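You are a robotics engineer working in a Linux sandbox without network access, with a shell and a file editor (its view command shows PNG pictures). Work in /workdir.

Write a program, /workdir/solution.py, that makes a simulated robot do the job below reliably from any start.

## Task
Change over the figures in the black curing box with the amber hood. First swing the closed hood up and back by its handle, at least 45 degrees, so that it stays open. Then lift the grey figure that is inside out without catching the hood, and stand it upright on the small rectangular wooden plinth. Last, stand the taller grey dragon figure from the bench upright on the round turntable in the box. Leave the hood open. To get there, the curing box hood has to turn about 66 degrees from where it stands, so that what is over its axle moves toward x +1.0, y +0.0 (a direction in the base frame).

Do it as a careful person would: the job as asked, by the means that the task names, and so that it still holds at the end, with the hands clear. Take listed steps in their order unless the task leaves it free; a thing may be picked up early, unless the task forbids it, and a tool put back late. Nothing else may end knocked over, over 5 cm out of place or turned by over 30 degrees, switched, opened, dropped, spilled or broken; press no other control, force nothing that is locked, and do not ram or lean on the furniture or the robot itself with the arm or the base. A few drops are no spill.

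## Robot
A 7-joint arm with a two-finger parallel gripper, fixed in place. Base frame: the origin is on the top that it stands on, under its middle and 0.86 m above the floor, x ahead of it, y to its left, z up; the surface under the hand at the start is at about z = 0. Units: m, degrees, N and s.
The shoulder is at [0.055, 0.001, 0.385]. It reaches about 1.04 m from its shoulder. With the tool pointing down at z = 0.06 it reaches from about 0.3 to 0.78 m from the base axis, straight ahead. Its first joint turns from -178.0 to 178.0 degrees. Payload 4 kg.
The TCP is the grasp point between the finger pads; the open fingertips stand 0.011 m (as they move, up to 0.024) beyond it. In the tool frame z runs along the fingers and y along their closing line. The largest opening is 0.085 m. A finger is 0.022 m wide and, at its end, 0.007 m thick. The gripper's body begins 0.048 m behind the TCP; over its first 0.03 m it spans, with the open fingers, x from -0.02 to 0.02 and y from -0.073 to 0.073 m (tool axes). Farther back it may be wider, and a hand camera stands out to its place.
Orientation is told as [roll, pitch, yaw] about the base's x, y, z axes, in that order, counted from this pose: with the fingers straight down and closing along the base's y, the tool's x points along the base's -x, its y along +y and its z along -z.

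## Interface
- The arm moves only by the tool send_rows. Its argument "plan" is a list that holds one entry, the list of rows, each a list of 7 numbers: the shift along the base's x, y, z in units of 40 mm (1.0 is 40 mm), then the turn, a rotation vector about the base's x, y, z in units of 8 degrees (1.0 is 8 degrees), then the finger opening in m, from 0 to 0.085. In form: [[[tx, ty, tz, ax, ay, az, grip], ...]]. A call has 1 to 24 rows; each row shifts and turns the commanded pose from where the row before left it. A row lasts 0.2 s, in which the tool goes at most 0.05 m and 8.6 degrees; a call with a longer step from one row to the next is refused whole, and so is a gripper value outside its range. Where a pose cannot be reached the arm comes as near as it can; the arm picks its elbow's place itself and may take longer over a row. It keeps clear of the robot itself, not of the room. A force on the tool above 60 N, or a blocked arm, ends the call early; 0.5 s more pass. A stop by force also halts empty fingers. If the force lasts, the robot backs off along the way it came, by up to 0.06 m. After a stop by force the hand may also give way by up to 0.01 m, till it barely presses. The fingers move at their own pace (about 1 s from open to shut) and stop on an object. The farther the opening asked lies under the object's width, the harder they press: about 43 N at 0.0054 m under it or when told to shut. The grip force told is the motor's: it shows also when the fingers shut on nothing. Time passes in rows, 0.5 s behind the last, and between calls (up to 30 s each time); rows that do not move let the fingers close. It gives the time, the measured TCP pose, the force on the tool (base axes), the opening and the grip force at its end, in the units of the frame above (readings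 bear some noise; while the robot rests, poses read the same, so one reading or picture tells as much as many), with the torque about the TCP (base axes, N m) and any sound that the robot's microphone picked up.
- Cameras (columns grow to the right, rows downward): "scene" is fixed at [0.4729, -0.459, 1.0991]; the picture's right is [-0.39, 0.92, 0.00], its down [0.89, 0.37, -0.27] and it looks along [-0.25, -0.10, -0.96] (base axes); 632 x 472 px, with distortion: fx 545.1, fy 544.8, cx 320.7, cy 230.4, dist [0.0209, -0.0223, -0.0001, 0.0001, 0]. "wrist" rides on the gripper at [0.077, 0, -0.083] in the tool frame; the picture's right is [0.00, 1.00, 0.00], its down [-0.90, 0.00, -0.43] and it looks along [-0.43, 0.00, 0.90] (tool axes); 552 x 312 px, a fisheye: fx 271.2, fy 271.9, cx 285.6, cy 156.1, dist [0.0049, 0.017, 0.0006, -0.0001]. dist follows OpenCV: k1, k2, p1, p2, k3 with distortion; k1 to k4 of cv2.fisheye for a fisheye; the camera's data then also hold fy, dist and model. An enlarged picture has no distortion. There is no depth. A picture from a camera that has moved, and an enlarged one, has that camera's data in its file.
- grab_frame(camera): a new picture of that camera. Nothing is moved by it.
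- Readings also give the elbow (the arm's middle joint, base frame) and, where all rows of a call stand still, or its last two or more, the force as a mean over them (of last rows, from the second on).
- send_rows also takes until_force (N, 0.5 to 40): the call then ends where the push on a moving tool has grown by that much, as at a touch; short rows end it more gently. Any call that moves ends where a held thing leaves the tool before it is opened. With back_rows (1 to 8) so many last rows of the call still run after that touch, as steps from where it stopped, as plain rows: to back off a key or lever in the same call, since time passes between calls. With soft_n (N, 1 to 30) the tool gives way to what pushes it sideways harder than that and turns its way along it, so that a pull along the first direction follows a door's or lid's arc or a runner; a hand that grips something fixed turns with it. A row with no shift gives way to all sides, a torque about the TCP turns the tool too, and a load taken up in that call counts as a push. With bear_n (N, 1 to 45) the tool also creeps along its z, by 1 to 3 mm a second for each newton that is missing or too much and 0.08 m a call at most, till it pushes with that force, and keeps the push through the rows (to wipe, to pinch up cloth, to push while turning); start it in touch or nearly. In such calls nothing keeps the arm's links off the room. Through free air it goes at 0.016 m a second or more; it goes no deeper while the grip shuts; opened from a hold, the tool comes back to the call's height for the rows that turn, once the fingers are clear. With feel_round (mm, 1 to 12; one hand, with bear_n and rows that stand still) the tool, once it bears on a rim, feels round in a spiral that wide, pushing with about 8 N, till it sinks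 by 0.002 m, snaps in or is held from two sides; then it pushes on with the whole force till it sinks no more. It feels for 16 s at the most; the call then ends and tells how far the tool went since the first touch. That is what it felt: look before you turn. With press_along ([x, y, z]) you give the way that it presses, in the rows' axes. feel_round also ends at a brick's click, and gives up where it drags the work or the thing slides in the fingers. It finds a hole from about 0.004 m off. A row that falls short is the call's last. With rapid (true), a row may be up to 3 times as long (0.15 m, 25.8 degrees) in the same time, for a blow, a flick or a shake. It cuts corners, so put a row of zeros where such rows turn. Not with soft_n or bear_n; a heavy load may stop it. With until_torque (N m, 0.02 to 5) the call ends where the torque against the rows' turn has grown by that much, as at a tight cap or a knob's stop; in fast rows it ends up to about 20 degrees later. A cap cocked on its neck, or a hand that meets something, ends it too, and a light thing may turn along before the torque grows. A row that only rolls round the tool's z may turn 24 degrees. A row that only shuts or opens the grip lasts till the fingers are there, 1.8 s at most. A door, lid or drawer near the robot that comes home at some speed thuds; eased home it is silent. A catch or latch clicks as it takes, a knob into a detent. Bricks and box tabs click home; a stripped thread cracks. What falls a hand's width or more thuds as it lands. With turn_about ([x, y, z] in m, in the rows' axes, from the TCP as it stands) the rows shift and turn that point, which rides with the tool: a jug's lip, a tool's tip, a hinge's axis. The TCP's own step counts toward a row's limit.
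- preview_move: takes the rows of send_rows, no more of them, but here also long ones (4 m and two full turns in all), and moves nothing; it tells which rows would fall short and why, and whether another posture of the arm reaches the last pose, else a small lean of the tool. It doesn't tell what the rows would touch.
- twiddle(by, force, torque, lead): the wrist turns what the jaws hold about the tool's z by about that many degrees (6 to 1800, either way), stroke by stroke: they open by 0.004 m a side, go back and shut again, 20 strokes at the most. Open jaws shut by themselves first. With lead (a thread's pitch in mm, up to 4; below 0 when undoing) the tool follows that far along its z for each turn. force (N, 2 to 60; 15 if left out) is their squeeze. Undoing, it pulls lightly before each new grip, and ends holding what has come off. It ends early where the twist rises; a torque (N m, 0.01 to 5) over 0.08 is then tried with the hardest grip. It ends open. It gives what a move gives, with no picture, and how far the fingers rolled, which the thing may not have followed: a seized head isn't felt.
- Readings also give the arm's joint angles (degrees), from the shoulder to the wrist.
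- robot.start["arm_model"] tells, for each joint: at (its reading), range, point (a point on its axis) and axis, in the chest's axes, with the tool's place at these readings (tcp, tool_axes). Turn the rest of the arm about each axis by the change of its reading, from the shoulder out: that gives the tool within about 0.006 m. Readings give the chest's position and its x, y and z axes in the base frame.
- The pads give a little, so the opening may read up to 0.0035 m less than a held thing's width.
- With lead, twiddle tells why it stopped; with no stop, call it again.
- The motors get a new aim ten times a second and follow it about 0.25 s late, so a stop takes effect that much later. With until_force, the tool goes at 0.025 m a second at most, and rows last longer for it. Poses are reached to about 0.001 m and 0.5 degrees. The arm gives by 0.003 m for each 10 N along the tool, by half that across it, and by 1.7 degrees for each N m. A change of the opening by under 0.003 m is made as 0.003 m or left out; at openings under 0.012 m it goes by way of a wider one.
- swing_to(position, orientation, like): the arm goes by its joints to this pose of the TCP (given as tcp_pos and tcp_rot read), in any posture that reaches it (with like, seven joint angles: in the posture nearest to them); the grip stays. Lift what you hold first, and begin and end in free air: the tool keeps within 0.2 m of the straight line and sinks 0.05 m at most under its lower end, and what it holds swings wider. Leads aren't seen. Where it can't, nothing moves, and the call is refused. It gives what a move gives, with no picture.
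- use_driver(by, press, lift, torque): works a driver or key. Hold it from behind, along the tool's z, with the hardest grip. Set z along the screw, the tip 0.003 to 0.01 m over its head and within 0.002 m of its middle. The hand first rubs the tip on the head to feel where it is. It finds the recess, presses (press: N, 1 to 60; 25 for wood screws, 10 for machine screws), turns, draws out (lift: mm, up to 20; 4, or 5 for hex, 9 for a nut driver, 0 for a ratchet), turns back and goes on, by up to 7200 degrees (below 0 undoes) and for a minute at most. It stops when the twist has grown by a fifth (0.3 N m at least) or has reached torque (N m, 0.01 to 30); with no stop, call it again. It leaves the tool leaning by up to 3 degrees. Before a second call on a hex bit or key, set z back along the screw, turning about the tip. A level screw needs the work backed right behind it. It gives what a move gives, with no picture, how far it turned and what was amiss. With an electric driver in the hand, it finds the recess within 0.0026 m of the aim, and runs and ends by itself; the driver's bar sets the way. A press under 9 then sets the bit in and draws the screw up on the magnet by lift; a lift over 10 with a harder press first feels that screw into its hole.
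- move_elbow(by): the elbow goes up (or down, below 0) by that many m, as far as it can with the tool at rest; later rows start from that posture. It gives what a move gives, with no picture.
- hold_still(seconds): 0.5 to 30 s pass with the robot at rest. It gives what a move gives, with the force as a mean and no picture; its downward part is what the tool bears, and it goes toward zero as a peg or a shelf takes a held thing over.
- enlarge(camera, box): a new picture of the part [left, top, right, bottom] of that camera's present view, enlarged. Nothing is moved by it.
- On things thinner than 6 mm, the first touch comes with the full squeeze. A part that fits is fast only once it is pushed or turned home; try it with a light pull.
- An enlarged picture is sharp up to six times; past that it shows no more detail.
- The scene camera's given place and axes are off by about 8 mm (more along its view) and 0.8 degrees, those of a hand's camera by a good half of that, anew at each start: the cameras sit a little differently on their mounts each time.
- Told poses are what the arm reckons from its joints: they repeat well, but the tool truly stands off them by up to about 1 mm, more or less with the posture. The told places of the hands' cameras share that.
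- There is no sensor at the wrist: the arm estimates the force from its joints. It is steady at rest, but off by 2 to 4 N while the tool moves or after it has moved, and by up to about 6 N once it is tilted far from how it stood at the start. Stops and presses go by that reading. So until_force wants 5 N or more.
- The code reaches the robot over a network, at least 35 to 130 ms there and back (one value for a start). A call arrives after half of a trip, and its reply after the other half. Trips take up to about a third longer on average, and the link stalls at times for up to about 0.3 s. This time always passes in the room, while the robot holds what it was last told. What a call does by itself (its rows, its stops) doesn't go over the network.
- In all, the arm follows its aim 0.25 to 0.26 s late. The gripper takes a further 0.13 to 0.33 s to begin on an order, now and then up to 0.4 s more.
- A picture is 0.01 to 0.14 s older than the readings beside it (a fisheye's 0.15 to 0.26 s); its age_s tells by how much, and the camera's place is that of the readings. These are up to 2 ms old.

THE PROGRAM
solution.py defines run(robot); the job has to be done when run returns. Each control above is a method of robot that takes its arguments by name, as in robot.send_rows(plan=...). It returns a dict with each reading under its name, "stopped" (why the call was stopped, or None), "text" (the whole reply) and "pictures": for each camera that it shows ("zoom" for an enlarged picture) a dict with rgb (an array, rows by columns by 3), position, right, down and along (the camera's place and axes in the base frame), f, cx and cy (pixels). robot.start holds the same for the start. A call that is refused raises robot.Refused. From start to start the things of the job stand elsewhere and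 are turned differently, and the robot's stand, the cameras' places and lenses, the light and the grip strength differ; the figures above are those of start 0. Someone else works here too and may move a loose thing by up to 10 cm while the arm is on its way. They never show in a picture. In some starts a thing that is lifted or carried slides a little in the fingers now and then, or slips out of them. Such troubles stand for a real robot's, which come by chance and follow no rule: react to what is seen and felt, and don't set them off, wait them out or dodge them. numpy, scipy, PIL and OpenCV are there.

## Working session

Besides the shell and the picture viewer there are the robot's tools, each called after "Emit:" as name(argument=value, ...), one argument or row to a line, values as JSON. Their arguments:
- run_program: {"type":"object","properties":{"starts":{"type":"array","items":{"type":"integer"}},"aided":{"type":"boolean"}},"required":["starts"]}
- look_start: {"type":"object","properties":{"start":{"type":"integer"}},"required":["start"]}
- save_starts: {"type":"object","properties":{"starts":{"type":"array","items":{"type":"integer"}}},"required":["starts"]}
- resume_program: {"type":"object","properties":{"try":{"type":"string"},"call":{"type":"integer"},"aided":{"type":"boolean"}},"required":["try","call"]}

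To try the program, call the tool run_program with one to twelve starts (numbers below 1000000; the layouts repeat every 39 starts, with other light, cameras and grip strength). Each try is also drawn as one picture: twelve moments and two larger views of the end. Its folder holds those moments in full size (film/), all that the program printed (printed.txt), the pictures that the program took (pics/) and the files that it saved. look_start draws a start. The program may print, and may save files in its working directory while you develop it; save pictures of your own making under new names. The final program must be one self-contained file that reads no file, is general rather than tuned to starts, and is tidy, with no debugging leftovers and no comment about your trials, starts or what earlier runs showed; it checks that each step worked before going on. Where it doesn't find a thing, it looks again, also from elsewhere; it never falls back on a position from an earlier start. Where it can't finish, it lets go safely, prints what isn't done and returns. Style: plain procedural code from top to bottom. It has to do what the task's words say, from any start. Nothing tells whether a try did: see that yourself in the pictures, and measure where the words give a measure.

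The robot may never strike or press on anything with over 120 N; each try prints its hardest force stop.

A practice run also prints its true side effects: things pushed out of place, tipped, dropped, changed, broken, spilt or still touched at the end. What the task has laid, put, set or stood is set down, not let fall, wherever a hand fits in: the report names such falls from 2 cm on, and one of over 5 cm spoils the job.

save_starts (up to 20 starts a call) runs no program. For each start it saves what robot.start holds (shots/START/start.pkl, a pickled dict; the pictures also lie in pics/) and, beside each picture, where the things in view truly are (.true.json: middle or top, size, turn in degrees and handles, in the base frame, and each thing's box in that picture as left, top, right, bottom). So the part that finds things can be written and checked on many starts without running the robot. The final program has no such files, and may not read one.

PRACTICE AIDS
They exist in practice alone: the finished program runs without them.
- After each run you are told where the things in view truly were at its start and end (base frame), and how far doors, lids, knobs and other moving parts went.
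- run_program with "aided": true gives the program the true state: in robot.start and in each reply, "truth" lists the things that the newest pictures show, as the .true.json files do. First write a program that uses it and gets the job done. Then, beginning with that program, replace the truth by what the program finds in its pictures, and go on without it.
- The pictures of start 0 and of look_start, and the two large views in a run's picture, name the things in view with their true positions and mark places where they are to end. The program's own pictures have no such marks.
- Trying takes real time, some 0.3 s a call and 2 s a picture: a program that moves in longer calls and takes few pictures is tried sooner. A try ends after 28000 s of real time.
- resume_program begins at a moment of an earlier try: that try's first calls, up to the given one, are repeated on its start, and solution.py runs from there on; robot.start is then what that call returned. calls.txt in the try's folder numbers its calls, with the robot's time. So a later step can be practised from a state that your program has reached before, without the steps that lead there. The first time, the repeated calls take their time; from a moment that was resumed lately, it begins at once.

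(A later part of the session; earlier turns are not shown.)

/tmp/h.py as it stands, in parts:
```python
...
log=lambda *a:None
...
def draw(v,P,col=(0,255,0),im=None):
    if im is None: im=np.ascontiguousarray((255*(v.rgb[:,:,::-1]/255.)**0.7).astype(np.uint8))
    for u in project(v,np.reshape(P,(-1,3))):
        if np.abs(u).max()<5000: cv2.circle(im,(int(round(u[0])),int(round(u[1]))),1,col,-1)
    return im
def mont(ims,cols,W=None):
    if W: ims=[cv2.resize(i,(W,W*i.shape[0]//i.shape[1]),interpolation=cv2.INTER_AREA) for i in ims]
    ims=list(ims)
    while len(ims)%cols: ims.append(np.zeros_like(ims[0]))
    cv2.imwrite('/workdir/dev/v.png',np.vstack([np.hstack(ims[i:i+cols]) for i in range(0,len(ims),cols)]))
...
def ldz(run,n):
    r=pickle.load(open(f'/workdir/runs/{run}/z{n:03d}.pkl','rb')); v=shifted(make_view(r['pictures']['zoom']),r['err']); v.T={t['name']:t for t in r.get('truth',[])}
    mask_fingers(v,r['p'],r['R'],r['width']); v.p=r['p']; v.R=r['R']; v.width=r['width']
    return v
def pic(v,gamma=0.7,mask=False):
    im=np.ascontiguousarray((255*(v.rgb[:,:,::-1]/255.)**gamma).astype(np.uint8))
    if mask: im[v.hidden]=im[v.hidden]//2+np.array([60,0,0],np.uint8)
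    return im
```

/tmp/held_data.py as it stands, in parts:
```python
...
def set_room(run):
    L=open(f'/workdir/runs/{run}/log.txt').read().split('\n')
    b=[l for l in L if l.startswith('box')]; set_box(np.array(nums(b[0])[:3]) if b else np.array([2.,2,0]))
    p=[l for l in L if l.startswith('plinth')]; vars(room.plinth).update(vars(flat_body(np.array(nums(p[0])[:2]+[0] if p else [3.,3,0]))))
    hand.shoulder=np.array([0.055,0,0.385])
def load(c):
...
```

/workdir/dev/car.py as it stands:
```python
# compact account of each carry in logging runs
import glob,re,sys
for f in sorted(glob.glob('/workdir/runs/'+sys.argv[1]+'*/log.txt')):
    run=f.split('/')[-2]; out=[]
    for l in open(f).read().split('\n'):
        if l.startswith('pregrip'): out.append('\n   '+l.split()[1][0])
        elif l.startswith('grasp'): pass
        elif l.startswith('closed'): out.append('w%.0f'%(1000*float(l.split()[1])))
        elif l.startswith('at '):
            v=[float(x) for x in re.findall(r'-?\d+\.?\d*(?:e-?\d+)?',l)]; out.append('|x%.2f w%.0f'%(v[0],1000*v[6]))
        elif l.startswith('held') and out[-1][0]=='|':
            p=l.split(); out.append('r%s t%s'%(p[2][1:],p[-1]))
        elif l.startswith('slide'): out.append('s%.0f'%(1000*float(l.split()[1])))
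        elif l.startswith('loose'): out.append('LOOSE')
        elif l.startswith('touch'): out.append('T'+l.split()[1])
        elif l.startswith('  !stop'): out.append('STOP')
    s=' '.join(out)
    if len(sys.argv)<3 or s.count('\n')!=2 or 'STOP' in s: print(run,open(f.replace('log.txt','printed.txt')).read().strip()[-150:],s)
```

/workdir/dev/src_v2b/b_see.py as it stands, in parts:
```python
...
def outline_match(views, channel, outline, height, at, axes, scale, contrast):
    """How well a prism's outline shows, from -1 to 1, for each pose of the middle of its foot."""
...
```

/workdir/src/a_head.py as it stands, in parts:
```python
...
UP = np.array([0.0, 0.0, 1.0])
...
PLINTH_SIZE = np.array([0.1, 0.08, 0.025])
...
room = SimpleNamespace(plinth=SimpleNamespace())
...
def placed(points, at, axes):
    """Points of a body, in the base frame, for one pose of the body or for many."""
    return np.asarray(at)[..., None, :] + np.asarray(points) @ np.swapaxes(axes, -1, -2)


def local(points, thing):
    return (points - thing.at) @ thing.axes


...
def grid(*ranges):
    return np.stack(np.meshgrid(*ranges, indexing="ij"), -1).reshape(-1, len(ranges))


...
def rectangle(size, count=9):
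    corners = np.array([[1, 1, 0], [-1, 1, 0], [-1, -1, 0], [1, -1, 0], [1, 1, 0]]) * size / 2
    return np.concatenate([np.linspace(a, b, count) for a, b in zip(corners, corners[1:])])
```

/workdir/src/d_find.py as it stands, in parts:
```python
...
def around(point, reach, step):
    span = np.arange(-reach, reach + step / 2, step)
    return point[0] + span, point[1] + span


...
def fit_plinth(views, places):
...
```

```bash
cd /workdir && grep -n -v '^lying' runs/044_start2044/log.txt | sed -n 18,52p | cut -c1-170; cd dev; python3 - <<'EOF'
from h import *
run='044_start2044'
L=open(f'/workdir/runs/{run}/log.txt').read().split('\n')
i=[k for k,l in enumerate(L) if l.startswith('pregrip')][0]
n=int(L[i-1].split()[0][1:])
mont([pic(ldz(run,k),0.6) for k in (n-2,n-1,n,n+1,n+2,n+3)],3,460)
EOF
```

```text
18:    z013 call 45 t 72.6
19:plinth [0.009, -0.709, 0.0] 0.76
20:jug [0.146, -0.365, 0.0] [-0.0, -1.0] 0.79
21:    z014 call 48 t 76.9
22:    z015 call 51 t 79.2
23:    z016 call 54 t 81.5
24:  plinth now [0.0, -1.0, 0.0] 0.78
25:fit dragon [0.084, -0.528, 160.05] 0.8 1.41
26:    z017 call 57 t 87.2
27:    z018 call 60 t 89.7
28:    z019 call 63 t 92.2
29:fit robot figure [0.464, -0.708, 276.75] 0.68 1.03
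31:grasp [0.461, -0.707, 0.097, 0.0, -38.0, -15.25] rel -68 [4.35, 4.42] [4.35]
32:    z020 call 68 t 102.2
33:last look 0.38
34:    z021 call 71 t 106.9
35:pregrip robot figure [0.4644, -0.708, 0.048] [[0.118, 0.993, 0.0], [-0.993, 0.118, 0.0], [0.0, 0.0, 1.0]]
36:closed 0.0168 41.2
37:    z022 call 74 t 110.2
38:  change [23.0, -6.0, -0.0, -4.0, -7.0, 2.0]
39:held 0.21 0.61 [0.484, -0.712, 0.084] tilt 8
40:    z023 call 77 t 113.8
41:at [0.461, -0.708, 0.109, -0.1, -37.8, -15.1] 0.0168 41
42:  change [-26.0, 2.0, -12.0, 1.0, 28.0, 3.0]
43:held 0.51 0.57 [0.475, -0.71, 0.082] tilt 22
44:slide 0.0048
45:loose grip [[0.46, -0.71, 0.05]]
46:way 0.001 [0.456, -0.707, 0.129, 3.146, -42.884, -30.1] drop 0.013 leg 0.02 0.02
47:    z024 call 81 t 119.9
48:at [0.456, -0.707, 0.129, 3.3, -43.1, -30.3] 0.0168 41
49:  change [-5.0, 2.0, 2.0, 0.0, 1.0, 0.0]
50:held 0.4 0.53 [0.468, -0.711, 0.104] tilt 17
51:slide 0.004
52:touch -17 0.0168
53:    z025 call 87 t 134.0
```

View /workdir/dev/v.png

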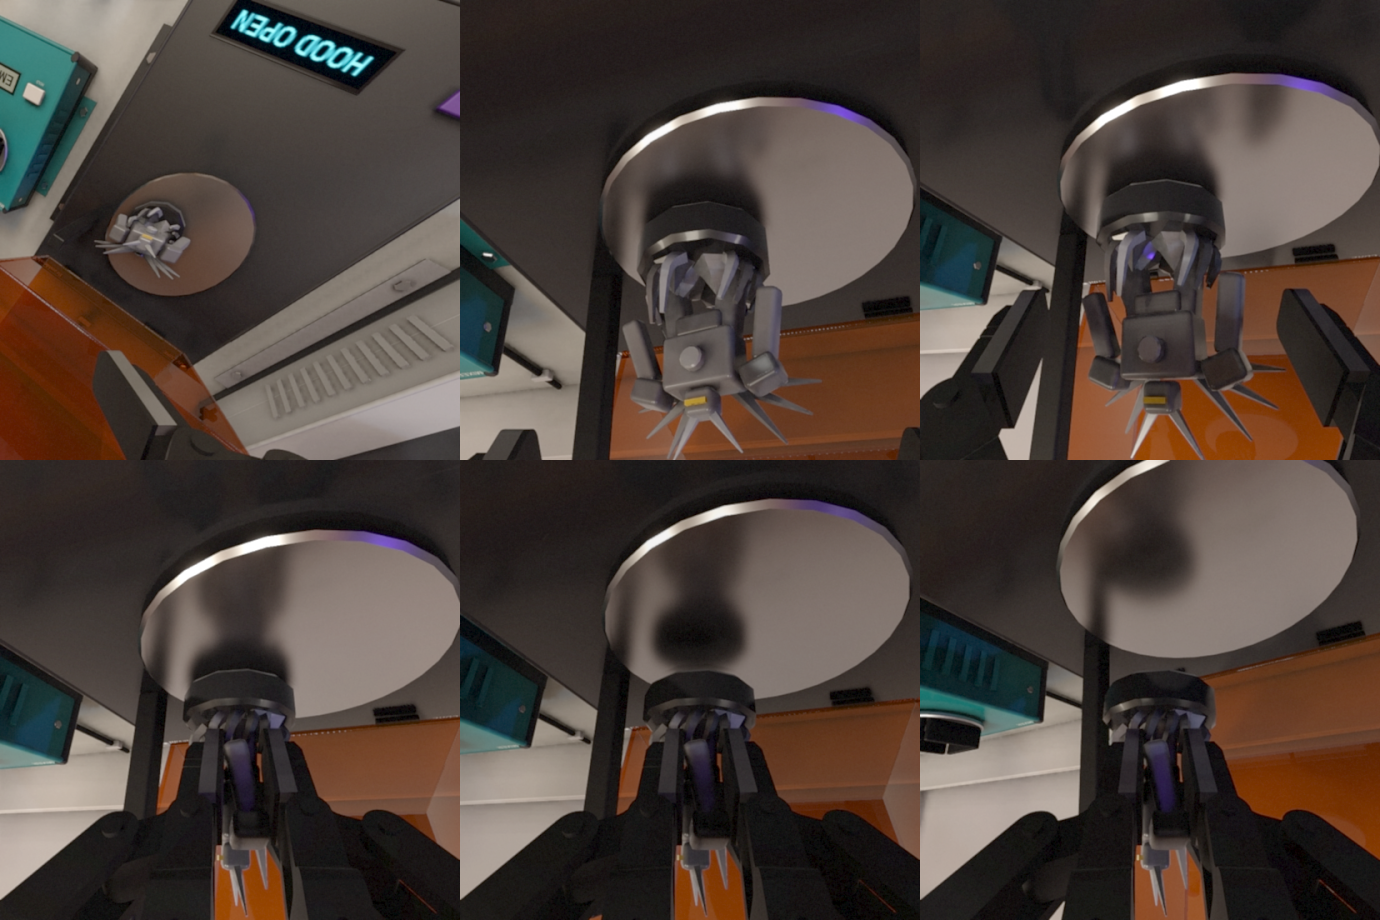

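Emit:
run_program(
  starts=[2052,2053,2054,2055,2056,2057,2058,2059],
)

```text
start 2052: the program ran to its end; ended at 250 s after 182 calls; force stops 0; side effects: none; picture: runs/045_start2052/film.png
truly, at the start (base frame, m): curing box hood middle [0.464, -0.64, 0.125], turned to -0.0 degrees (shut 0.0, open 85.0); statue plinth middle [0.0, -0.611, 0.013], turned 148.0 degrees; raw dragon casting middle [0.199, -0.544, 0.053], turned -129.0 degrees; ultrasonic bath time knob middle [0.39, -0.31, 0.109], turned to 0.0 degrees (shut 0.0, open 60.0); ultrasonic bath start button middle [0.392, -0.365, 0.103], slid to -0.0 (shut 0.0, open 0.002); resin casting manual middle [0.533, -0.014, 0.455], turned -90.0 degrees; cleaning tank middle [0.52, -0.37, 0.118], turned 0.0 degrees; water jug middle [0.145, -0.33, 0.073], turned -90.0 degrees; turntable manual middle [0.54, 0.004, 0.455], turned -90.0 degrees; drum tuning manual middle [0.537, 0.022, 0.455], turned -90.0 degrees; patch wiring manual middle [0.542, 0.04, 0.455], turned -90.0 degrees
truly, at the end (base frame, m): curing box hood middle [0.606, -0.64, 0.157], turned to 72.7 degrees (shut 0.0, open 85.0); raw robot casting middle [-0.001, -0.613, 0.061], turned -69.0 degrees; statue plinth middle [0.0, -0.611, 0.013], turned 148.0 degrees; raw dragon casting middle [0.465, -0.636, 0.101], turned -130.0 degrees; curing box turntable top top [0.465, -0.64, 0.048], turned -96.0 degrees; water jug middle [0.145, -0.33, 0.073], turned -90.0 degrees; curing box start button middle [0.32, -0.57, 0.043], slid to -0.0 (shut 0.0, open 0.002); ultrasonic bath start button middle [0.392, -0.365, 0.103], slid to -0.0 (shut 0.0, open 0.002); ultrasonic bath time knob middle [0.39, -0.31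, 0.109], turned to 0.0 degrees (shut 0.0, open 60.0); cleaning tank middle [0.52, -0.37, 0.118], turned 0.0 degrees; curing box turntable middle [0.465, -0.64, 0.045], turned to 5.8 degrees (shut 0.0, open 360.0)
truly, parts that move: curing box hood turns from 0 (shut) to 85 (open) degrees: -0 at the start, -0 to 74.3 on the way, 72.7 at the end; ultrasonic bath time knob turns from 0 (shut) to 60 (open) degrees: 0 at the start, 0 to 0 on the way, 0 at the end; ultrasonic bath start button slides from 0 (shut) to 2 (open) mm: -0 at the start, -0 to -0 on the way, -0 at the end; curing box start button slides from 0 (shut) to 2 (open) mm: -0 at the start, -0 to -0 on the way, -0 at the end; paint mixer shake button slides from 0 (shut) to 2 (open) mm: -0 at the start, -0 to -0 on the way, -0 at the end; badge press lever turns from 0 (shut) to 35 (open) degrees: -0 at the start, -0 to -0 on the way, -0 at the end; paint mixer spinning cup turns from 0 (shut) to 360 (open) degrees: 0 at the start, 0 to 0 on the way, 0 at the end; badge press ram slides from 0 (shut) to 87 (open) mm: -0 at the start, -0 to -0 on the way, -0 at the end

start 2053: the program ran to its end; ended at 227 s after 175 calls; force stops 0; side effects: none; picture: runs/045_start2053/film.png
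truly, at the start (base frame, m): curing box hood middle [0.464, -0.64, 0.125], turned to -0.0 degrees (shut 0.0, open 85.0); statue plinth middle [0.104, -0.738, 0.013], turned 78.0 degrees; raw dragon casting middle [0.21, -0.579, 0.053], turned -29.0 degrees; water jug middle [0.145, -0.33, 0.073], turned -90.0 degrees
truly, at the end (base frame, m): curing box hood middle [0.607, -0.64, 0.157], turned to 72.8 degrees (shut 0.0, open 85.0); raw robot casting middle [0.106, -0.74, 0.061], turned 78.0 degrees; statue plinth middle [0.104, -0.738, 0.013], turned 78.0 degrees; raw dragon casting middle [0.466, -0.641, 0.101], turned -28.0 degrees; curing box turntable top top [0.465, -0.64, 0.048], turned -89.0 degrees; water jug middle [0.145, -0.33, 0.073], turned -90.0 degrees; curing box start button middle [0.32, -0.57, 0.043], slid to -0.0 (shut 0.0, open 0.002); ultrasonic bath start button middle [0.392, -0.365, 0.103], slid to -0.0 (shut 0.0, open 0.002); ultrasonic bath time knob middle [0.39, -0.31, 0.109], turned to 0.0 degrees (shut 0.0, open 60.0); bright paint pot middle [0.228, -0.77, 0.023], turned 0.0 degrees; cleaning tank middle [0.52, -0.37, 0.118], turned 0.0 degrees; curing box turntable middle [0.465, -0.64, 0.045], turned to -0.8 degrees (shut 0.0, open 360.0); sponge middle [0.008, -0.77, 0.016]
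truly, parts that move: curing box hood turns from 0 (shut) to 85 (open) degrees: -0 at the start, -0 to 74.3 on the way, 72.8 at the end; ultrasonic bath start button slides from 0 (shut) to 2 (open) mm: -0 at the start, -0 to -0 on the way, -0 at the end; ultrasonic bath time knob turns from 0 (shut) to 60 (open) degrees: 0 at the start, 0 to 0 on the way, 0 at the end; curing box start button slides from 0 (shut) to 2 (open) mm: -0 at the start, -0 to -0 on the way, -0 at the end; paint mixer shake button slides from 0 (shut) to 2 (open) mm: -0 at the start, -0 to -0 on the way, -0 at the end; badge press lever turns from 0 (shut) to 35 (open) degrees: -0 at the start, -0 to -0 on the way, -0 at the end; paint mixer spinning cup turns from 0 (shut) to 360 (open) degrees: 0 at the start, 0 to 0 on the way, 0 at the end; badge press ram slides from 0 (shut) to 87 (open) mm: -0 at the start, -0 to -0 on the way, -0 at the end

start 2054: the program ran to its end; ended at 263 s after 184 calls; force stops 0; side effects: none; picture: runs/045_start2054/film.png
truly, at the start (base frame, m): curing box hood middle [0.464, -0.69, 0.125], turned to -0.0 degrees (shut 0.0, open 85.0); statue plinth middle [0.185, -0.64, 0.013], turned 168.0 degrees; raw dragon casting middle [-0.006, -0.524, 0.053], turned 144.0 degrees; resin casting manual middle [0.533, -0.064, 0.455], turned -90.0 degrees; turntable manual middle [0.54, -0.046, 0.455], turned -90.0 degrees; drum tuning manual middle [0.537, -0.028, 0.455], turned -90.0 degrees; patch wiring manual middle [0.542, -0.01, 0.455], turned -90.0 degrees; room acoustics manual middle [0.532, 0.008, 0.455], turned -90.0 degrees; mic placement manual middle [0.532, 0.026, 0.455], turned -90.0 degrees; valve data manual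 middle [0.541, 0.044, 0.455], turned -90.0 degrees; tape deck manual middle [0.537, 0.062, 0.455], turned -90.0 degrees; soldering station heat knob middle [0.433, 0.055, 0.245], turned to -0.0 degrees (shut 0.0, open 270.0); ultrasonic bath time knob middle [0.39, -0.36, 0.109], turned to 0.0 degrees (shut 0.0, open 60.0); pickup winder zero button middle [0.325, -0.128, 0.063], slid to -0.0 (shut 0.0, open 0.002); ultrasonic bath start button middle [0.392, -0.415, 0.103], slid to -0.0 (shut 0.0, open 0.002); cleaning tank middle [0.52, -0.42, 0.118], turned 0.0 degrees
truly, at the end (base frame, m): curing box hood middle [0.606, -0.69, 0.157], turned to 72.8 degrees (shut 0.0, open 85.0); raw robot casting middle [0.182, -0.639, 0.061], turned -10.0 degrees; statue plinth middle [0.185, -0.64, 0.013], turned 168.0 degrees; raw dragon casting middle [0.466, -0.689, 0.101], turned -12.0 degrees; curing box turntable top top [0.465, -0.69, 0.048], turned -90.0 degrees; water jug middle [0.145, -0.38, 0.073], turned -90.0 degrees; curing box start button middle [0.32, -0.62, 0.043], slid to -0.0 (shut 0.0, open 0.002); ultrasonic bath start button middle [0.392, -0.415, 0.103], slid to -0.0 (shut 0.0, open 0.002); ultrasonic bath time knob middle [0.39, -0.36, 0.109], turned to 0.0 degrees (shut 0.0, open 60.0); bright paint pot middle [0.255, -0.82, 0.023], turned 0.0 degrees; cleaning tank middle [0.52, -0.42, 0.118], turned 0.0 degrees; curing box turntable middle [0.465, -0.69, 0.045], turned to -0.4 degrees (shut 0.0, open 360.0); sponge middle [0.035, -0.82, 0.016]
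truly, parts that move: curing box hood turns from 0 (shut) to 85 (open) degrees: -0 at the start, -0 to 74.4 on the way, 72.8 at the end; soldering station heat knob turns from 0 (shut) to 270 (open) degrees: -0 at the start, -0 to -0 on the way, -0 at the end; ultrasonic bath time knob turns from 0 (shut) to 60 (open) degrees: 0 at the start, 0 to 0 on the way, 0 at the end; pickup winder zero button slides from 0 (shut) to 2 (open) mm: -0 at the start, -0 to -0 on the way, -0 at the end; ultrasonic bath start button slides from 0 (shut) to 2 (open) mm: -0 at the start, -0 to -0 on the way, -0 at the end; curing box start button slides from 0 (shut) to 2 (open) mm: -0 at the start, -0 to -0 on the way, -0 at the end; pickup winder wire spool turns from 0 (shut) to 360 (open) degrees: 0 at the start, 0 to 0 on the way, 0 at the end; paint mixer shake button slides from 0 (shut) to 2 (open) mm: -0 at the start, -0 to -0 on the way, -0 at the end

start 2055: the program ran to its end; ended at 246 s after 171 calls; force stops 0; side effects: none; picture: runs/045_start2055/film.png
truly, at the start (base frame, m): curing box hood middle [0.464, -0.69, 0.125], turned to -0.0 degrees (shut 0.0, open 85.0); statue plinth middle [0.207, -0.707, 0.013], turned -155.0 degrees; raw dragon casting middle [0.07, -0.529, 0.053], turned 27.0 degrees; resin casting manual middle [0.533, -0.064, 0.455], turned -90.0 degrees; turntable manual middle [0.54, -0.046, 0.455], turned -90.0 degrees; drum tuning manual middle [0.537, -0.028, 0.455], turned -90.0 degrees; patch wiring manual middle [0.542, -0.01, 0.455], turned -90.0 degrees; ultrasonic bath time knob middle [0.39, -0.36, 0.109], turned to 0.0 degrees (shut 0.0, open 60.0); room acoustics manual middle [0.532, 0.008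, 0.455], turned -90.0 degrees; ultrasonic bath start button middle [0.392, -0.415, 0.103], slid to -0.0 (shut 0.0, open 0.002); mic placement manual middle [0.532, 0.026, 0.455], turned -90.0 degrees; valve data manual middle [0.541, 0.044, 0.455], turned -90.0 degrees; cleaning tank middle [0.52, -0.42, 0.118], turned 0.0 degrees; tape deck manual middle [0.537, 0.062, 0.455], turned -90.0 degrees; soldering station heat knob middle [0.433, 0.055, 0.245], turned to -0.0 degrees (shut 0.0, open 270.0); pickup winder zero button middle [0.325, -0.128, 0.063], slid to -0.0 (shut 0.0, open 0.002)
truly, at the end (base frame, m): curing box hood middle [0.606, -0.69, 0.157], turned to 72.5 degrees (shut 0.0, open 85.0); raw robot casting middle [0.208, -0.709, 0.061], turned -92.0 degrees; statue plinth middle [0.207, -0.707, 0.013], turned -155.0 degrees; raw dragon casting middle [0.463, -0.692, 0.101], turned -14.0 degrees; curing box turntable top top [0.465, -0.69, 0.048], turned -90.0 degrees; water jug middle [0.145, -0.38, 0.073], turned -90.0 degrees; curing box start button middle [0.32, -0.62, 0.043], slid to -0.0 (shut 0.0, open 0.002); ultrasonic bath start button middle [0.392, -0.415, 0.103], slid to -0.0 (shut 0.0, open 0.002); ultrasonic bath time knob middle [0.39, -0.36, 0.109], turned to 0.0 degrees (shut 0.0, open 60.0); bright paint pot middle [0.248, -0.82, 0.023], turned 0.0 degrees; cleaning tank middle [0.52, -0.42, 0.118], turned 0.0 degrees; curing box turntable middle [0.465, -0.69, 0.045], turned to -0.2 degrees (shut 0.0, open 360.0); sponge middle [0.028, -0.82, 0.016]
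truly, parts that move: curing box hood turns from 0 (shut) to 85 (open) degrees: -0 at the start, -0 to 74.3 on the way, 72.5 at the end; ultrasonic bath time knob turns from 0 (shut) to 60 (open) degrees: 0 at the start, 0 to 0 on the way, 0 at the end; ultrasonic bath start button slides from 0 (shut) to 2 (open) mm: -0 at the start, -0 to -0 on the way, -0 at the end; soldering station heat knob turns from 0 (shut) to 270 (open) degrees: -0 at the start, -0 to -0 on the way, -0 at the end; pickup winder zero button slides from 0 (shut) to 2 (open) mm: -0 at the start, -0 to -0 on the way, -0 at the end; curing box start button slides from 0 (shut) to 2 (open) mm: -0 at the start, -0 to -0 on the way, -0 at the end; pickup winder wire spool turns from 0 (shut) to 360 (open) degrees: 0 at the start, 0 to 0 on the way, 0 at the end; paint mixer shake button slides from 0 (shut) to 2 (open) mm: -0 at the start, -0 to -0 on the way, -0 at the end

start 2056: the program ran to its end; ended at 307 s after 221 calls; force stops 0; side effects: none; picture: runs/045_start2056/film.png
truly, at the start (base frame, m): curing box hood middle [0.464, -0.64, 0.125], turned to -0.0 degrees (shut 0.0, open 85.0); statue plinth middle [0.078, -0.621, 0.013], turned 95.0 degrees; raw dragon casting middle [0.183, -0.528, 0.053], turned -176.0 degrees; water jug middle [0.145, -0.33, 0.073], turned -90.0 degrees
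truly, at the end (base frame, m): curing box hood middle [0.602, -0.64, 0.159], turned to 70.7 degrees (shut 0.0, open 85.0); raw robot casting middle [0.07, -0.624, 0.061], turned 175.0 degrees; statue plinth middle [0.078, -0.621, 0.013], turned 95.0 degrees; raw dragon casting middle [0.465, -0.641, 0.101], turned -4.0 degrees; curing box turntable top top [0.465, -0.64, 0.048], turned -103.0 degrees; water jug middle [0.145, -0.33, 0.073], turned -90.0 degrees; curing box start button middle [0.32, -0.57, 0.043], slid to -0.0 (shut 0.0, open 0.002); ultrasonic bath start button middle [0.392, -0.365, 0.103], slid to -0.0 (shut 0.0, open 0.002); ultrasonic bath time knob middle [0.39, -0.31, 0.109], turned to 0.0 degrees (shut 0.0, open 60.0); cleaning tank middle [0.52, -0.37, 0.118], turned 0.0 degrees; curing box turntable middle [0.465, -0.64, 0.045], turned to 12.9 degrees (shut 0.0, open 360.0)
truly, parts that move: curing box hood turns from 0 (shut) to 85 (open) degrees: -0 at the start, -0 to 72.8 on the way, 70.7 at the end; ultrasonic bath start button slides from 0 (shut) to 2 (open) mm: -0 at the start, -0 to -0 on the way, -0 at the end; ultrasonic bath time knob turns from 0 (shut) to 60 (open) degrees: 0 at the start, 0 to 0 on the way, 0 at the end; curing box start button slides from 0 (shut) to 2 (open) mm: -0 at the start, -0 to -0 on the way, -0 at the end; paint mixer shake button slides from 0 (shut) to 2 (open) mm: -0 at the start, -0 to -0 on the way, -0 at the end; badge press lever turns from 0 (shut) to 35 (open) degrees: -0 at the start, -0 to -0 on the way, -0 at the end; paint mixer spinning cup turns from 0 (shut) to 360 (open) degrees: 0 at the start, 0 to 0 on the way, 0 at the end; badge press ram slides from 0 (shut) to 87 (open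) mm: -0 at the start, -0 to -0 on the way, -0 at the end

start 2057: the program ran to its end; ended at 252 s after 182 calls; force stops 0; side effects: none; picture: runs/045_start2057/film.png
truly, at the start (base frame, m): curing box hood middle [0.464, -0.69, 0.125], turned to -0.0 degrees (shut 0.0, open 85.0); statue plinth middle [0.039, -0.59, 0.013], turned 104.0 degrees; raw dragon casting middle [0.116, -0.7, 0.053], turned 16.0 degrees; water jug middle [0.145, -0.38, 0.073], turned -90.0 degrees
truly, at the end (base frame, m): curing box hood middle [0.605, -0.69, 0.158], turned to 72.0 degrees (shut 0.0, open 85.0); raw robot casting middle [0.038, -0.589, 0.061], turned -12.0 degrees; statue plinth middle [0.039, -0.59, 0.013], turned 104.0 degrees; raw dragon casting middle [0.464, -0.688, 0.101], turned -3.0 degrees; curing box turntable top top [0.465, -0.69, 0.048], turned -101.0 degrees; water jug middle [0.145, -0.38, 0.073], turned -90.0 degrees; curing box start button middle [0.32, -0.62, 0.043], slid to -0.0 (shut 0.0, open 0.002); ultrasonic bath start button middle [0.392, -0.415, 0.103], slid to -0.0 (shut 0.0, open 0.002); ultrasonic bath time knob middle [0.39, -0.36, 0.109], turned to 0.0 degrees (shut 0.0, open 60.0); bright paint pot middle [0.213, -0.82, 0.023], turned 0.0 degrees; cleaning tank middle [0.52, -0.42, 0.118], turned 0.0 degrees; curing box turntable middle [0.465, -0.69, 0.045], turned to 10.5 degrees (shut 0.0, open 360.0)
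truly, parts that move: curing box hood turns from 0 (shut) to 85 (open) degrees: -0 at the start, -0 to 74.1 on the way, 72 at the end; ultrasonic bath start button slides from 0 (shut) to 2 (open) mm: -0 at the start, -0 to -0 on the way, -0 at the end; ultrasonic bath time knob turns from 0 (shut) to 60 (open) degrees: 0 at the start, 0 to 0 on the way, 0 at the end; curing box start button slides from 0 (shut) to 2 (open) mm: -0 at the start, -0 to -0 on the way, -0 at the end; paint mixer shake button slides from 0 (shut) to 2 (open) mm: -0 at the start, -0 to -0 on the way, -0 at the end; badge press lever turns from 0 (shut) to 35 (open) degrees: -0 at the start, -0 to -0 on the way, -0 at the end; paint mixer spinning cup turns from 0 (shut) to 360 (open) degrees: 0 at the start, 0 to 0 on the way, 0 at the end; badge press ram slides from 0 (shut) to 87 (open) mm: -0 at the start, -0 to -0 on the way, -0 at the end

start 2058: the program ran to its end; ended at 259 s after 184 calls; force stops 0; side effects: none; picture: runs/045_start2058/film.png
truly, at the start (base frame, m): curing box hood middle [0.464, -0.64, 0.125], turned to -0.0 degrees (shut 0.0, open 85.0); statue plinth middle [0.042, -0.505, 0.013], turned -90.0 degrees; raw dragon casting middle [0.19, -0.527, 0.053], turned -146.0 degrees; water jug middle [0.145, -0.33, 0.073], turned -90.0 degrees; ultrasonic bath start button middle [0.392, -0.365, 0.103], slid to -0.0 (shut 0.0, open 0.002); ultrasonic bath time knob middle [0.39, -0.31, 0.109], turned to 0.0 degrees (shut 0.0, open 60.0)
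truly, at the end (base frame, m): curing box hood middle [0.603, -0.64, 0.158], turned to 71.1 degrees (shut 0.0, open 85.0); raw robot casting middle [0.031, -0.502, 0.061], turned 144.0 degrees; statue plinth middle [0.042, -0.505, 0.013], turned -90.0 degrees; raw dragon casting middle [0.464, -0.638, 0.101], turned -1.0 degrees; curing box turntable top top [0.465, -0.64, 0.048], turned -53.0 degrees; water jug middle [0.145, -0.33, 0.073], turned -90.0 degrees; curing box start button middle [0.32, -0.57, 0.043], slid to -0.0 (shut 0.0, open 0.002); ultrasonic bath start button middle [0.392, -0.365, 0.103], slid to -0.0 (shut 0.0, open 0.002); bright paint pot middle [0.239, -0.77, 0.023], turned 0.0 degrees; cleaning tank middle [0.52, -0.37, 0.118], turned 0.0 degrees; curing box turntable middle [0.465, -0.64, 0.045], turned to -36.8 degrees (shut 0.0, open 360.0); sponge middle [0.019, -0.77, 0.016]
truly, parts that move: curing box hood turns from 0 (shut) to 85 (open) degrees: -0 at the start, -0 to 73.1 on the way, 71.1 at the end; ultrasonic bath start button slides from 0 (shut) to 2 (open) mm: -0 at the start, -0 to -0 on the way, -0 at the end; ultrasonic bath time knob turns from 0 (shut) to 60 (open) degrees: 0 at the start, 0 to 0 on the way, 0 at the end; curing box start button slides from 0 (shut) to 2 (open) mm: -0 at the start, -0 to -0 on the way, -0 at the end; paint mixer shake button slides from 0 (shut) to 2 (open) mm: -0 at the start, -0 to -0 on the way, -0 at the end; badge press lever turns from 0 (shut) to 35 (open) degrees: -0 at the start, -0 to -0 on the way, -0 at the end; paint mixer spinning cup turns from 0 (shut) to 360 (open) degrees: 0 at the start, 0 to 0 on the way, 0 at the end; badge press ram slides from 0 (shut) to 87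 (open) mm: -0 at the start, -0 to -0 on the way, -0 at the end

start 2059: the program ran to its end; ended at 667 s after 498 calls; force stops 0; side effects: casting tipped; casting on the floor; casting was dropped, not set down; picture: runs/045_start2059/film.png
truly, at the start (base frame, m): curing box hood middle [0.464, -0.64, 0.125], turned to -0.0 degrees (shut 0.0, open 85.0); statue plinth middle [0.044, -0.529, 0.013], turned -178.0 degrees; raw dragon casting middle [0.157, -0.59, 0.053], turned 170.0 degrees; resin casting manual middle [0.533, -0.014, 0.455], turned -90.0 degrees; turntable manual middle [0.54, 0.004, 0.455], turned -90.0 degrees; drum tuning manual middle [0.537, 0.022, 0.455], turned -90.0 degrees; patch wiring manual middle [0.542, 0.04, 0.455], turned -90.0 degrees; room acoustics manual middle [0.532, 0.058, 0.455], turned -90.0 degrees; mic placement manual middle [0.532, 0.076, 0.455], turned -90.0 degrees; valve data manual middle [0.541, 0.094, 0.455], turned -90.0 degrees; tape deck manual middle [0.537, 0.112, 0.455], turned -90.0 degrees; bright paint pot middle [0.652, -0.32, 0.583], turned -115.0 degrees; bright paint pot middle [0.652, -0.363, 0.583], turned -78.0 degrees; soldering station heat knob middle [0.433, 0.105, 0.245], turned to -0.0 degrees (shut 0.0, open 270.0); bright paint pot middle [0.652, -0.406, 0.583], turned -91.0 degrees; ultrasonic bath time knob middle [0.39, -0.31, 0.109], turned to 0.0 degrees (shut 0.0, open 60.0)
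truly, at the end (base frame, m): curing box hood middle [0.602, -0.64, 0.159], turned to 70.6 degrees (shut 0.0, open 85.0); raw robot casting middle [-0.629, -0.734, -0.842], turned -3.0 degrees; statue plinth middle [0.044, -0.529, 0.013], turned -178.0 degrees; raw dragon casting middle [0.157, -0.59, 0.053], turned 170.0 degrees; curing box turntable top top [0.465, -0.64, 0.048], turned -81.0 degrees; badge press lever middle [0.348, -1.05, 0.331], turned to -0.0 degrees (shut 0.0, open 35.0); bright paint pot middle [0.236, -0.77, 0.023], turned 0.0 degrees; bright paint pot middle [0.236, -0.82, 0.023], turned 0.0 degrees; bright paint pot middle [0.236, -0.87, 0.023], turned 0.0 degrees; paint mixer shake button middle [0.415, -0.83, 0.063], slid to -0.0 (shut 0.0, open 0.002); badge press ram middle [0.37, -1.05, 0.183], slid to -0.0 (shut 0.0, open 0.087); paint mixer spinning cup middle [0.485, -0.86, 0.069], turned to 0.0 degrees (shut 0.0, open 360.0); curing box start button middle [0.32, -0.57, 0.043], slid to -0.0 (shut 0.0, open 0.002); sponge middle [0.016, -0.77, 0.016]; curing box turntable middle [0.465, -0.64, 0.045], turned to -9.3 degrees (shut 0.0, open 360.0); badge blank middle [0.185, -1.01, 0.003], turned -90.0 degrees
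truly, parts that move: curing box hood turns from 0 (shut) to 85 (open) degrees: -0 at the start, -0 to 72.6 on the way, 70.6 at the end; soldering station heat knob turns from 0 (shut) to 270 (open) degrees: -0 at the start, -0 to -0 on the way, -0 at the end; ultrasonic bath time knob turns from 0 (shut) to 60 (open) degrees: 0 at the start, 0 to 0 on the way, 0 at the end; ultrasonic bath start button slides from 0 (shut) to 2 (open) mm: -0 at the start, -0 to -0 on the way, -0 at the end; curing box start button slides from 0 (shut) to 2 (open) mm: -0 at the start, -0 to -0 on the way, -0 at the end; paint mixer shake button slides from 0 (shut) to 2 (open) mm: -0 at the start, -0 to -0 on the way, -0 at the end; badge press lever turns from 0 (shut) to 35 (open) degrees: -0 at the start, -0 to -0 on the way, -0 at the end; paint mixer spinning cup turns from 0 (shut) to 360 (open) degrees: 0 at the start, 0 to 0 on the way, 0 at the end
Stopped, since the robot figure was not found. Not done: stand the robot figure on the plinth; stand the dragon on the turntable.
```

```bash
cd /workdir && python3 dev/car.py 045 x
```

```text
045_start2056  
   r w17 |x0.46 w17 r.77 t4 s0 |x0.31 w17 r.66 t7 s4 |x0.17 w17 r.79 t8 s4 |x0.08 w17 r.81 t0 s4 T-3 
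   d w30 |x0.18 w30 r.81 t0 s0 |x0.21 w22 r.42 t29 s4 LOOSE |x0.23 w22 r.8 t0 s4 T8 T8 
   d w30 |x0.23 w30 r.86 t0 s0 |x0.24 w30 r.72 t1 s-1 |x0.32 w30 r.68 t1 s-0 |x0.46 w30 r.68 t0 s-0 T1
045_start2059 Stopped, since the robot figure was not found. Not done: stand the robot figure on the plinth; stand the dragon on the turntable. 
   r w62 |x0.45 w62 r.76 t0 s0 STOP |x0.38 w0 
   r w16 |x0.42 w16 r.81 t3 s0 |x0.32 w16 r.62 t2 s1 |x0.17 w16 r.69 t4 s8 |x0.13 w16 r.95 t4 s8 |x0.06 w16 r.86 t3 s8 |x0.02 w16 r.66 t3 s8 |x-0.08 w16 r.75 t3 s8 T-51
```

```bash
cd /workdir && grep -v '^lying\|^    z' runs/045_start2059/log.txt | sed -n 1,75p | cut -c1-150; grep -h 'plinth now' runs/0[2-4]*/log.txt | awk '{print $NF, $3,$4}' | tr -d '[,' | awk '{d=sqrt($2*$2+$3*$3); if (d>5) printf "%s:%d ", $1, d}'
```

```text
  lift 5 [0.24, -0.1, 0.75] [0.17, -0.11, 0.78] j3 66.7 38.0 j7 -137.5 [0.0, -0.0, 0.0]
box [0.463, -0.641, -0.05] 0.92 [2.0, 0.0, -10.0, -4.0, 3.0, 10.0]
hood 0.6 0.82
  !elbow 27 [0.3691, -0.2029, 0.5861] [-32.4, 61.1, 22.4, 51.6, 4.0, 28.4, -65.0]
  !elbow 28 [0.37, -0.201, 0.586] [-32.0, 61.0, 22.5, 51.8, 4.0, 28.4, -65.3]
hood 72.3 0.71
plinth [0.043, -0.529, 0.0] 0.86
jug [0.143, -0.316, 0.0] [-0.0, -1.0] 0.8
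  lift 47 [0.26, -0.25, 0.66] [0.22, -0.26, 0.68] j3 41.9 23.9 j7 -107.1 [-0.0, -0.0, 0.0]
  plinth now [-0.0, -0.0, 0.0] 0.85
fit dragon [0.155, -0.59, 166.2] 0.78 1.35
fit robot figure [0.448, -0.657, 104.25] 0.78 1.17
grasp [0.445, -0.657, 0.097, 0.0, -38.0, 0.25] rel 104 [3.33, 3.5] [3.33]
last look 0.35
pregrip robot figure [0.4476, -0.6568, 0.048] [[-0.246, -0.969, 0.0], [0.969, -0.246, 0.0], [0.0, 0.0, 1.0]]
closed 0.0623 31.4
held 0.97 0.97 [0.448, -0.657, 0.084] tilt 0
at [0.445, -0.657, 0.109, 0.1, -38.1, 0.4] 0.0623 31
held 0.76 0.76 [0.448, -0.657, 0.096] tilt 0
slide 0.0
way 0.051 [0.04, -0.529, 0.086, 0.1, -38.1, 0.4] drop 0.062 leg 0.17 0.53
  !stop 81 stopped in row 6: the held thing left the tool; the commanded pose is now the measured one [0.3838, -0.6646, 0.109] [-1.0, -0.2, -0.8]
at [0.384, -0.665, 0.109, -0.1, -38.2, 0.5] 0.0 25
plinth [0.042, -0.529, 0.0] 0.87
jug [0.143, -0.316, 0.0] [0.0, -1.0] 0.8
fit robot figure [0.424, -0.669, 104.25] 0.58 0.9
grasp [0.424, -0.667, 0.097, 0.0, -31.0, 276.25] rel -172 [2.59, 3.1] [2.59]
last look 0.26
pregrip robot figure [0.4238, -0.6692, 0.048] [[-0.246, -0.969, 0.0], [0.969, -0.246, 0.0], [0.0, 0.0, 1.0]]
closed 0.0161 30.7
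  change [-1.0, 3.0, -1.0, 3.0, 0.0, -4.0]
held 0.5 0.63 [0.423, -0.668, 0.084] tilt 3
at [0.424, -0.666, 0.109, 0.0, -30.9, 276.2] 0.0161 32
held 0.81 0.81 [0.422, -0.668, 0.092] tilt 3
slide 0.0
way 0.084 [0.045, -0.529, 0.09, -0.358, -33.643, 206.2] drop 0.122 leg 0.17 0.48
at [0.316, -0.65, 0.106, -0.3, -32.9, 219.3] 0.0161 32
  change [-2.0, -3.0, -1.0, 0.0, 3.0, -2.0]
held 0.32 0.62 [0.312, -0.654, 0.089] tilt 2
slide 0.0009
  plinth now [-124.0, -110.0, 0.0] 0.49
way 0.035 [0.046, -0.526, 0.091, 1.939, -31.809, 204.3] drop 0.062 leg 0.16 0.47
at [0.175, -0.719, 0.079, -0.3, -32.9, 219.3] 0.0161 32
  change [0.0, 0.0, -8.0, 2.0, -0.0, 3.0]
held 0.37 0.69 [0.171, -0.724, 0.054] tilt 4
slide 0.0085
  plinth now [-129.0, -129.0, 0.0] 0.46
way 0.019 [0.048, -0.528, 0.1, -0.3, -32.9, 204.3] drop 0.042 leg 0.05 0.26
at [0.133, -0.703, 0.084, -0.3, -32.9, 219.3] 0.0161 32
held 0.95 0.95 [0.129, -0.708, 0.059] tilt 4
slide 0.0085
  plinth now [-127.0, -118.0, 0.0] 0.48
way 0.016 [0.048, -0.528, 0.1, -0.3, -32.9, 204.3] drop 0.042 leg 0.18 0.22
at [0.062, -0.563, 0.1, 0.0, -33.1, 204.1] 0.0161 32
held 0.86 0.86 [0.057, -0.567, 0.075] tilt 3
slide 0.0085
  plinth now [-129.0, 41.0, 0.0] 0.65
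way 0.011 [-0.081, -0.486, 0.1, 0.0, -33.1, 199.1] drop 0.06 leg 0.06 0.17
at [0.018, -0.542, 0.083, 0.4, -32.8, 199.0] 0.0161 31
held 0.66 0.66 [0.013, -0.546, 0.058] tilt 3
slide 0.0085
  plinth now [2.0, 10.0, 0.0] 0.68
way 0.008 [-0.079, -0.477, 0.1, 0.4, -32.8, 194.0] drop 0.06 leg 0.12 0.12
at [-0.082, -0.473, 0.092, -0.1, -33.2, 194.4] 0.0161 32
held 0.75 0.75 [-0.087, -0.476, 0.067] tilt 3
slide 0.0085
  plinth now [-9.0, 67.0, 0.0] 0.49
touch -51 0.0161
  plinth now [127.0, -51.0, 0.0] 0.92
fit robot figure [-0.029, -0.541, 21.0] 0.13 0.26
plinth [0.043, -0.529, 0.0] 0.87
jug [0.144, -0.314, 0.0] [-0.0, -1.0] 0.79
  plinth now [-0.0, 0.0, 0.0] 0.92
fit robot figure [-0.029, -0.54, 21.45] 0.11 0.24
  plinth now [-1.0, 0.0, 0.0] 0.95
0.48:14 0.41:93 0.43:18 0.44:76 0.47:63 0.45:74 0.41:60 0.4:126 0.41:115 0.77:5 0.42:8 0.68:39 0.46:8 0.77:58 0.71:38 0.64:55 0.81:6 0.56:8 0.44:35 0.77:43 0.45:8 0.65:47 0.7:12 0.66:13 0.72:18 0.69:18 0.42:75 0.46:5 0.74:5 0.52:12 0.74:13 0.42:75 0.56:7 0.8:6 0.88:8 0.43:130 0.55:9 0.82:8 0.81:5 0.49:165 0.46:182 0.48:173 0.65:135 0.68:10 0.49:67 0.92:136 
```

```bash
cd /workdir/dev && cat > t44.py <<'EOF'
# in-carry plinth views: best fit anywhere / on the bench against the rating at the true place
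from held_data import *
import sys
def carry_views(run):
    L=open(f'/workdir/runs/{run}/log.txt').read().split('\n'); who=None
    for i,l in enumerate(L):
        if l.startswith('pregrip'): who=l.split()[1]
        if l.startswith('at ') and who=='robot' and L[i-1].startswith('    z'): yield int(L[i-1].split()[0][1:])
def set_room2(run):
    set_room(run); V=[ldz(run,n) for n in (10,11,12,13)]
    p,r=fit_plinth(V,grid(*around(room.plinth.at,0.012,0.012),[0.0])); vars(room.plinth).update(vars(p)); return r
def own(V,scale=0.002):
    return outline_match(V,"warm",rectangle(PLINTH_SIZE,6),PLINTH_SIZE[2],room.plinth.at,room.plinth.axes,scale,0.2)
if __name__=='__main__':
    k=int(sys.argv[1]); out=[]
    for run in sorted(glob.glob('/workdir/runs/0[234]*/log.txt'))[k::2]:
        run=run.split('/')[-2]
        if not (run[:3] in('025','026','027','028','031','032','044','045')): continue
        if set_room2(run)<0.5: print('skip',run); continue
        for n in carry_views(run):
            v=ldz(run,n); G=grid(*around(room.plinth.at,0.11,0.012),[0.0])
            a,ra=fit_plinth([v],G); b,rb=fit_plinth([v],G[local(G,room.box)[:,0]>-0.475])
            out.append((run,n,float(own([v])),ra,np.linalg.norm(a.at-room.plinth.at),rb,np.linalg.norm(b.at-room.plinth.at),np.linalg.norm((v.p-room.plinth.at)[:2]),b.at))
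    pickle.dump(out,open(f'/tmp/pl{k}.pkl','wb'))
EOF
(python3 t44.py 0 & python3 t44.py 1; wait); python3 - <<'EOF'
from t44 import *
o=sum([pickle.load(open(f'/tmp/pl{k}.pkl','rb')) for k in (0,1)],[])
print(len(o)); ims=[]
for r in o:
    if (r[3]>0.48 and r[4]>0.006) or (r[5]>0.48 and r[6]>0.006):
        print(r[0],r[1],'own %.2f any %.2f d%.0f bench %.2f d%.0f hand %.0f'%(r[2],r[3],1000*r[4],r[5],1000*r[6],1000*r[7]))
        if max(r[4]*(r[3]>0.5),r[6]*(r[5]>0.5))>0.012 and len(ims)<8:
            set_room2(r[0]); v=ldz(r[0],r[1]); im=draw(v,placed(rectangle(PLINTH_SIZE)+0.025*UP,room.plinth.at,room.plinth.axes))
            a,_=fit_plinth([v],grid(*around(room.plinth.at,0.11,0.012),[0.0])); ims.append(draw(v,placed(rectangle(PLINTH_SIZE,20)+0.025*UP,a.at,a.axes),(0,0,255),im))
mont(ims,4,380)
EOF
```

```text
307
028_start75 29 own 0.63 any 0.64 d19 bench 0.64 d19 hand 164
044_start2046 36 own 0.35 any 0.44 d120 bench 0.49 d13 hand 291
045_start2059 36 own 0.00 any 0.48 d167 bench 0.18 d24 hand 299
045_start2059 40 own 0.55 any 0.67 d138 bench 0.56 d3 hand 28
```

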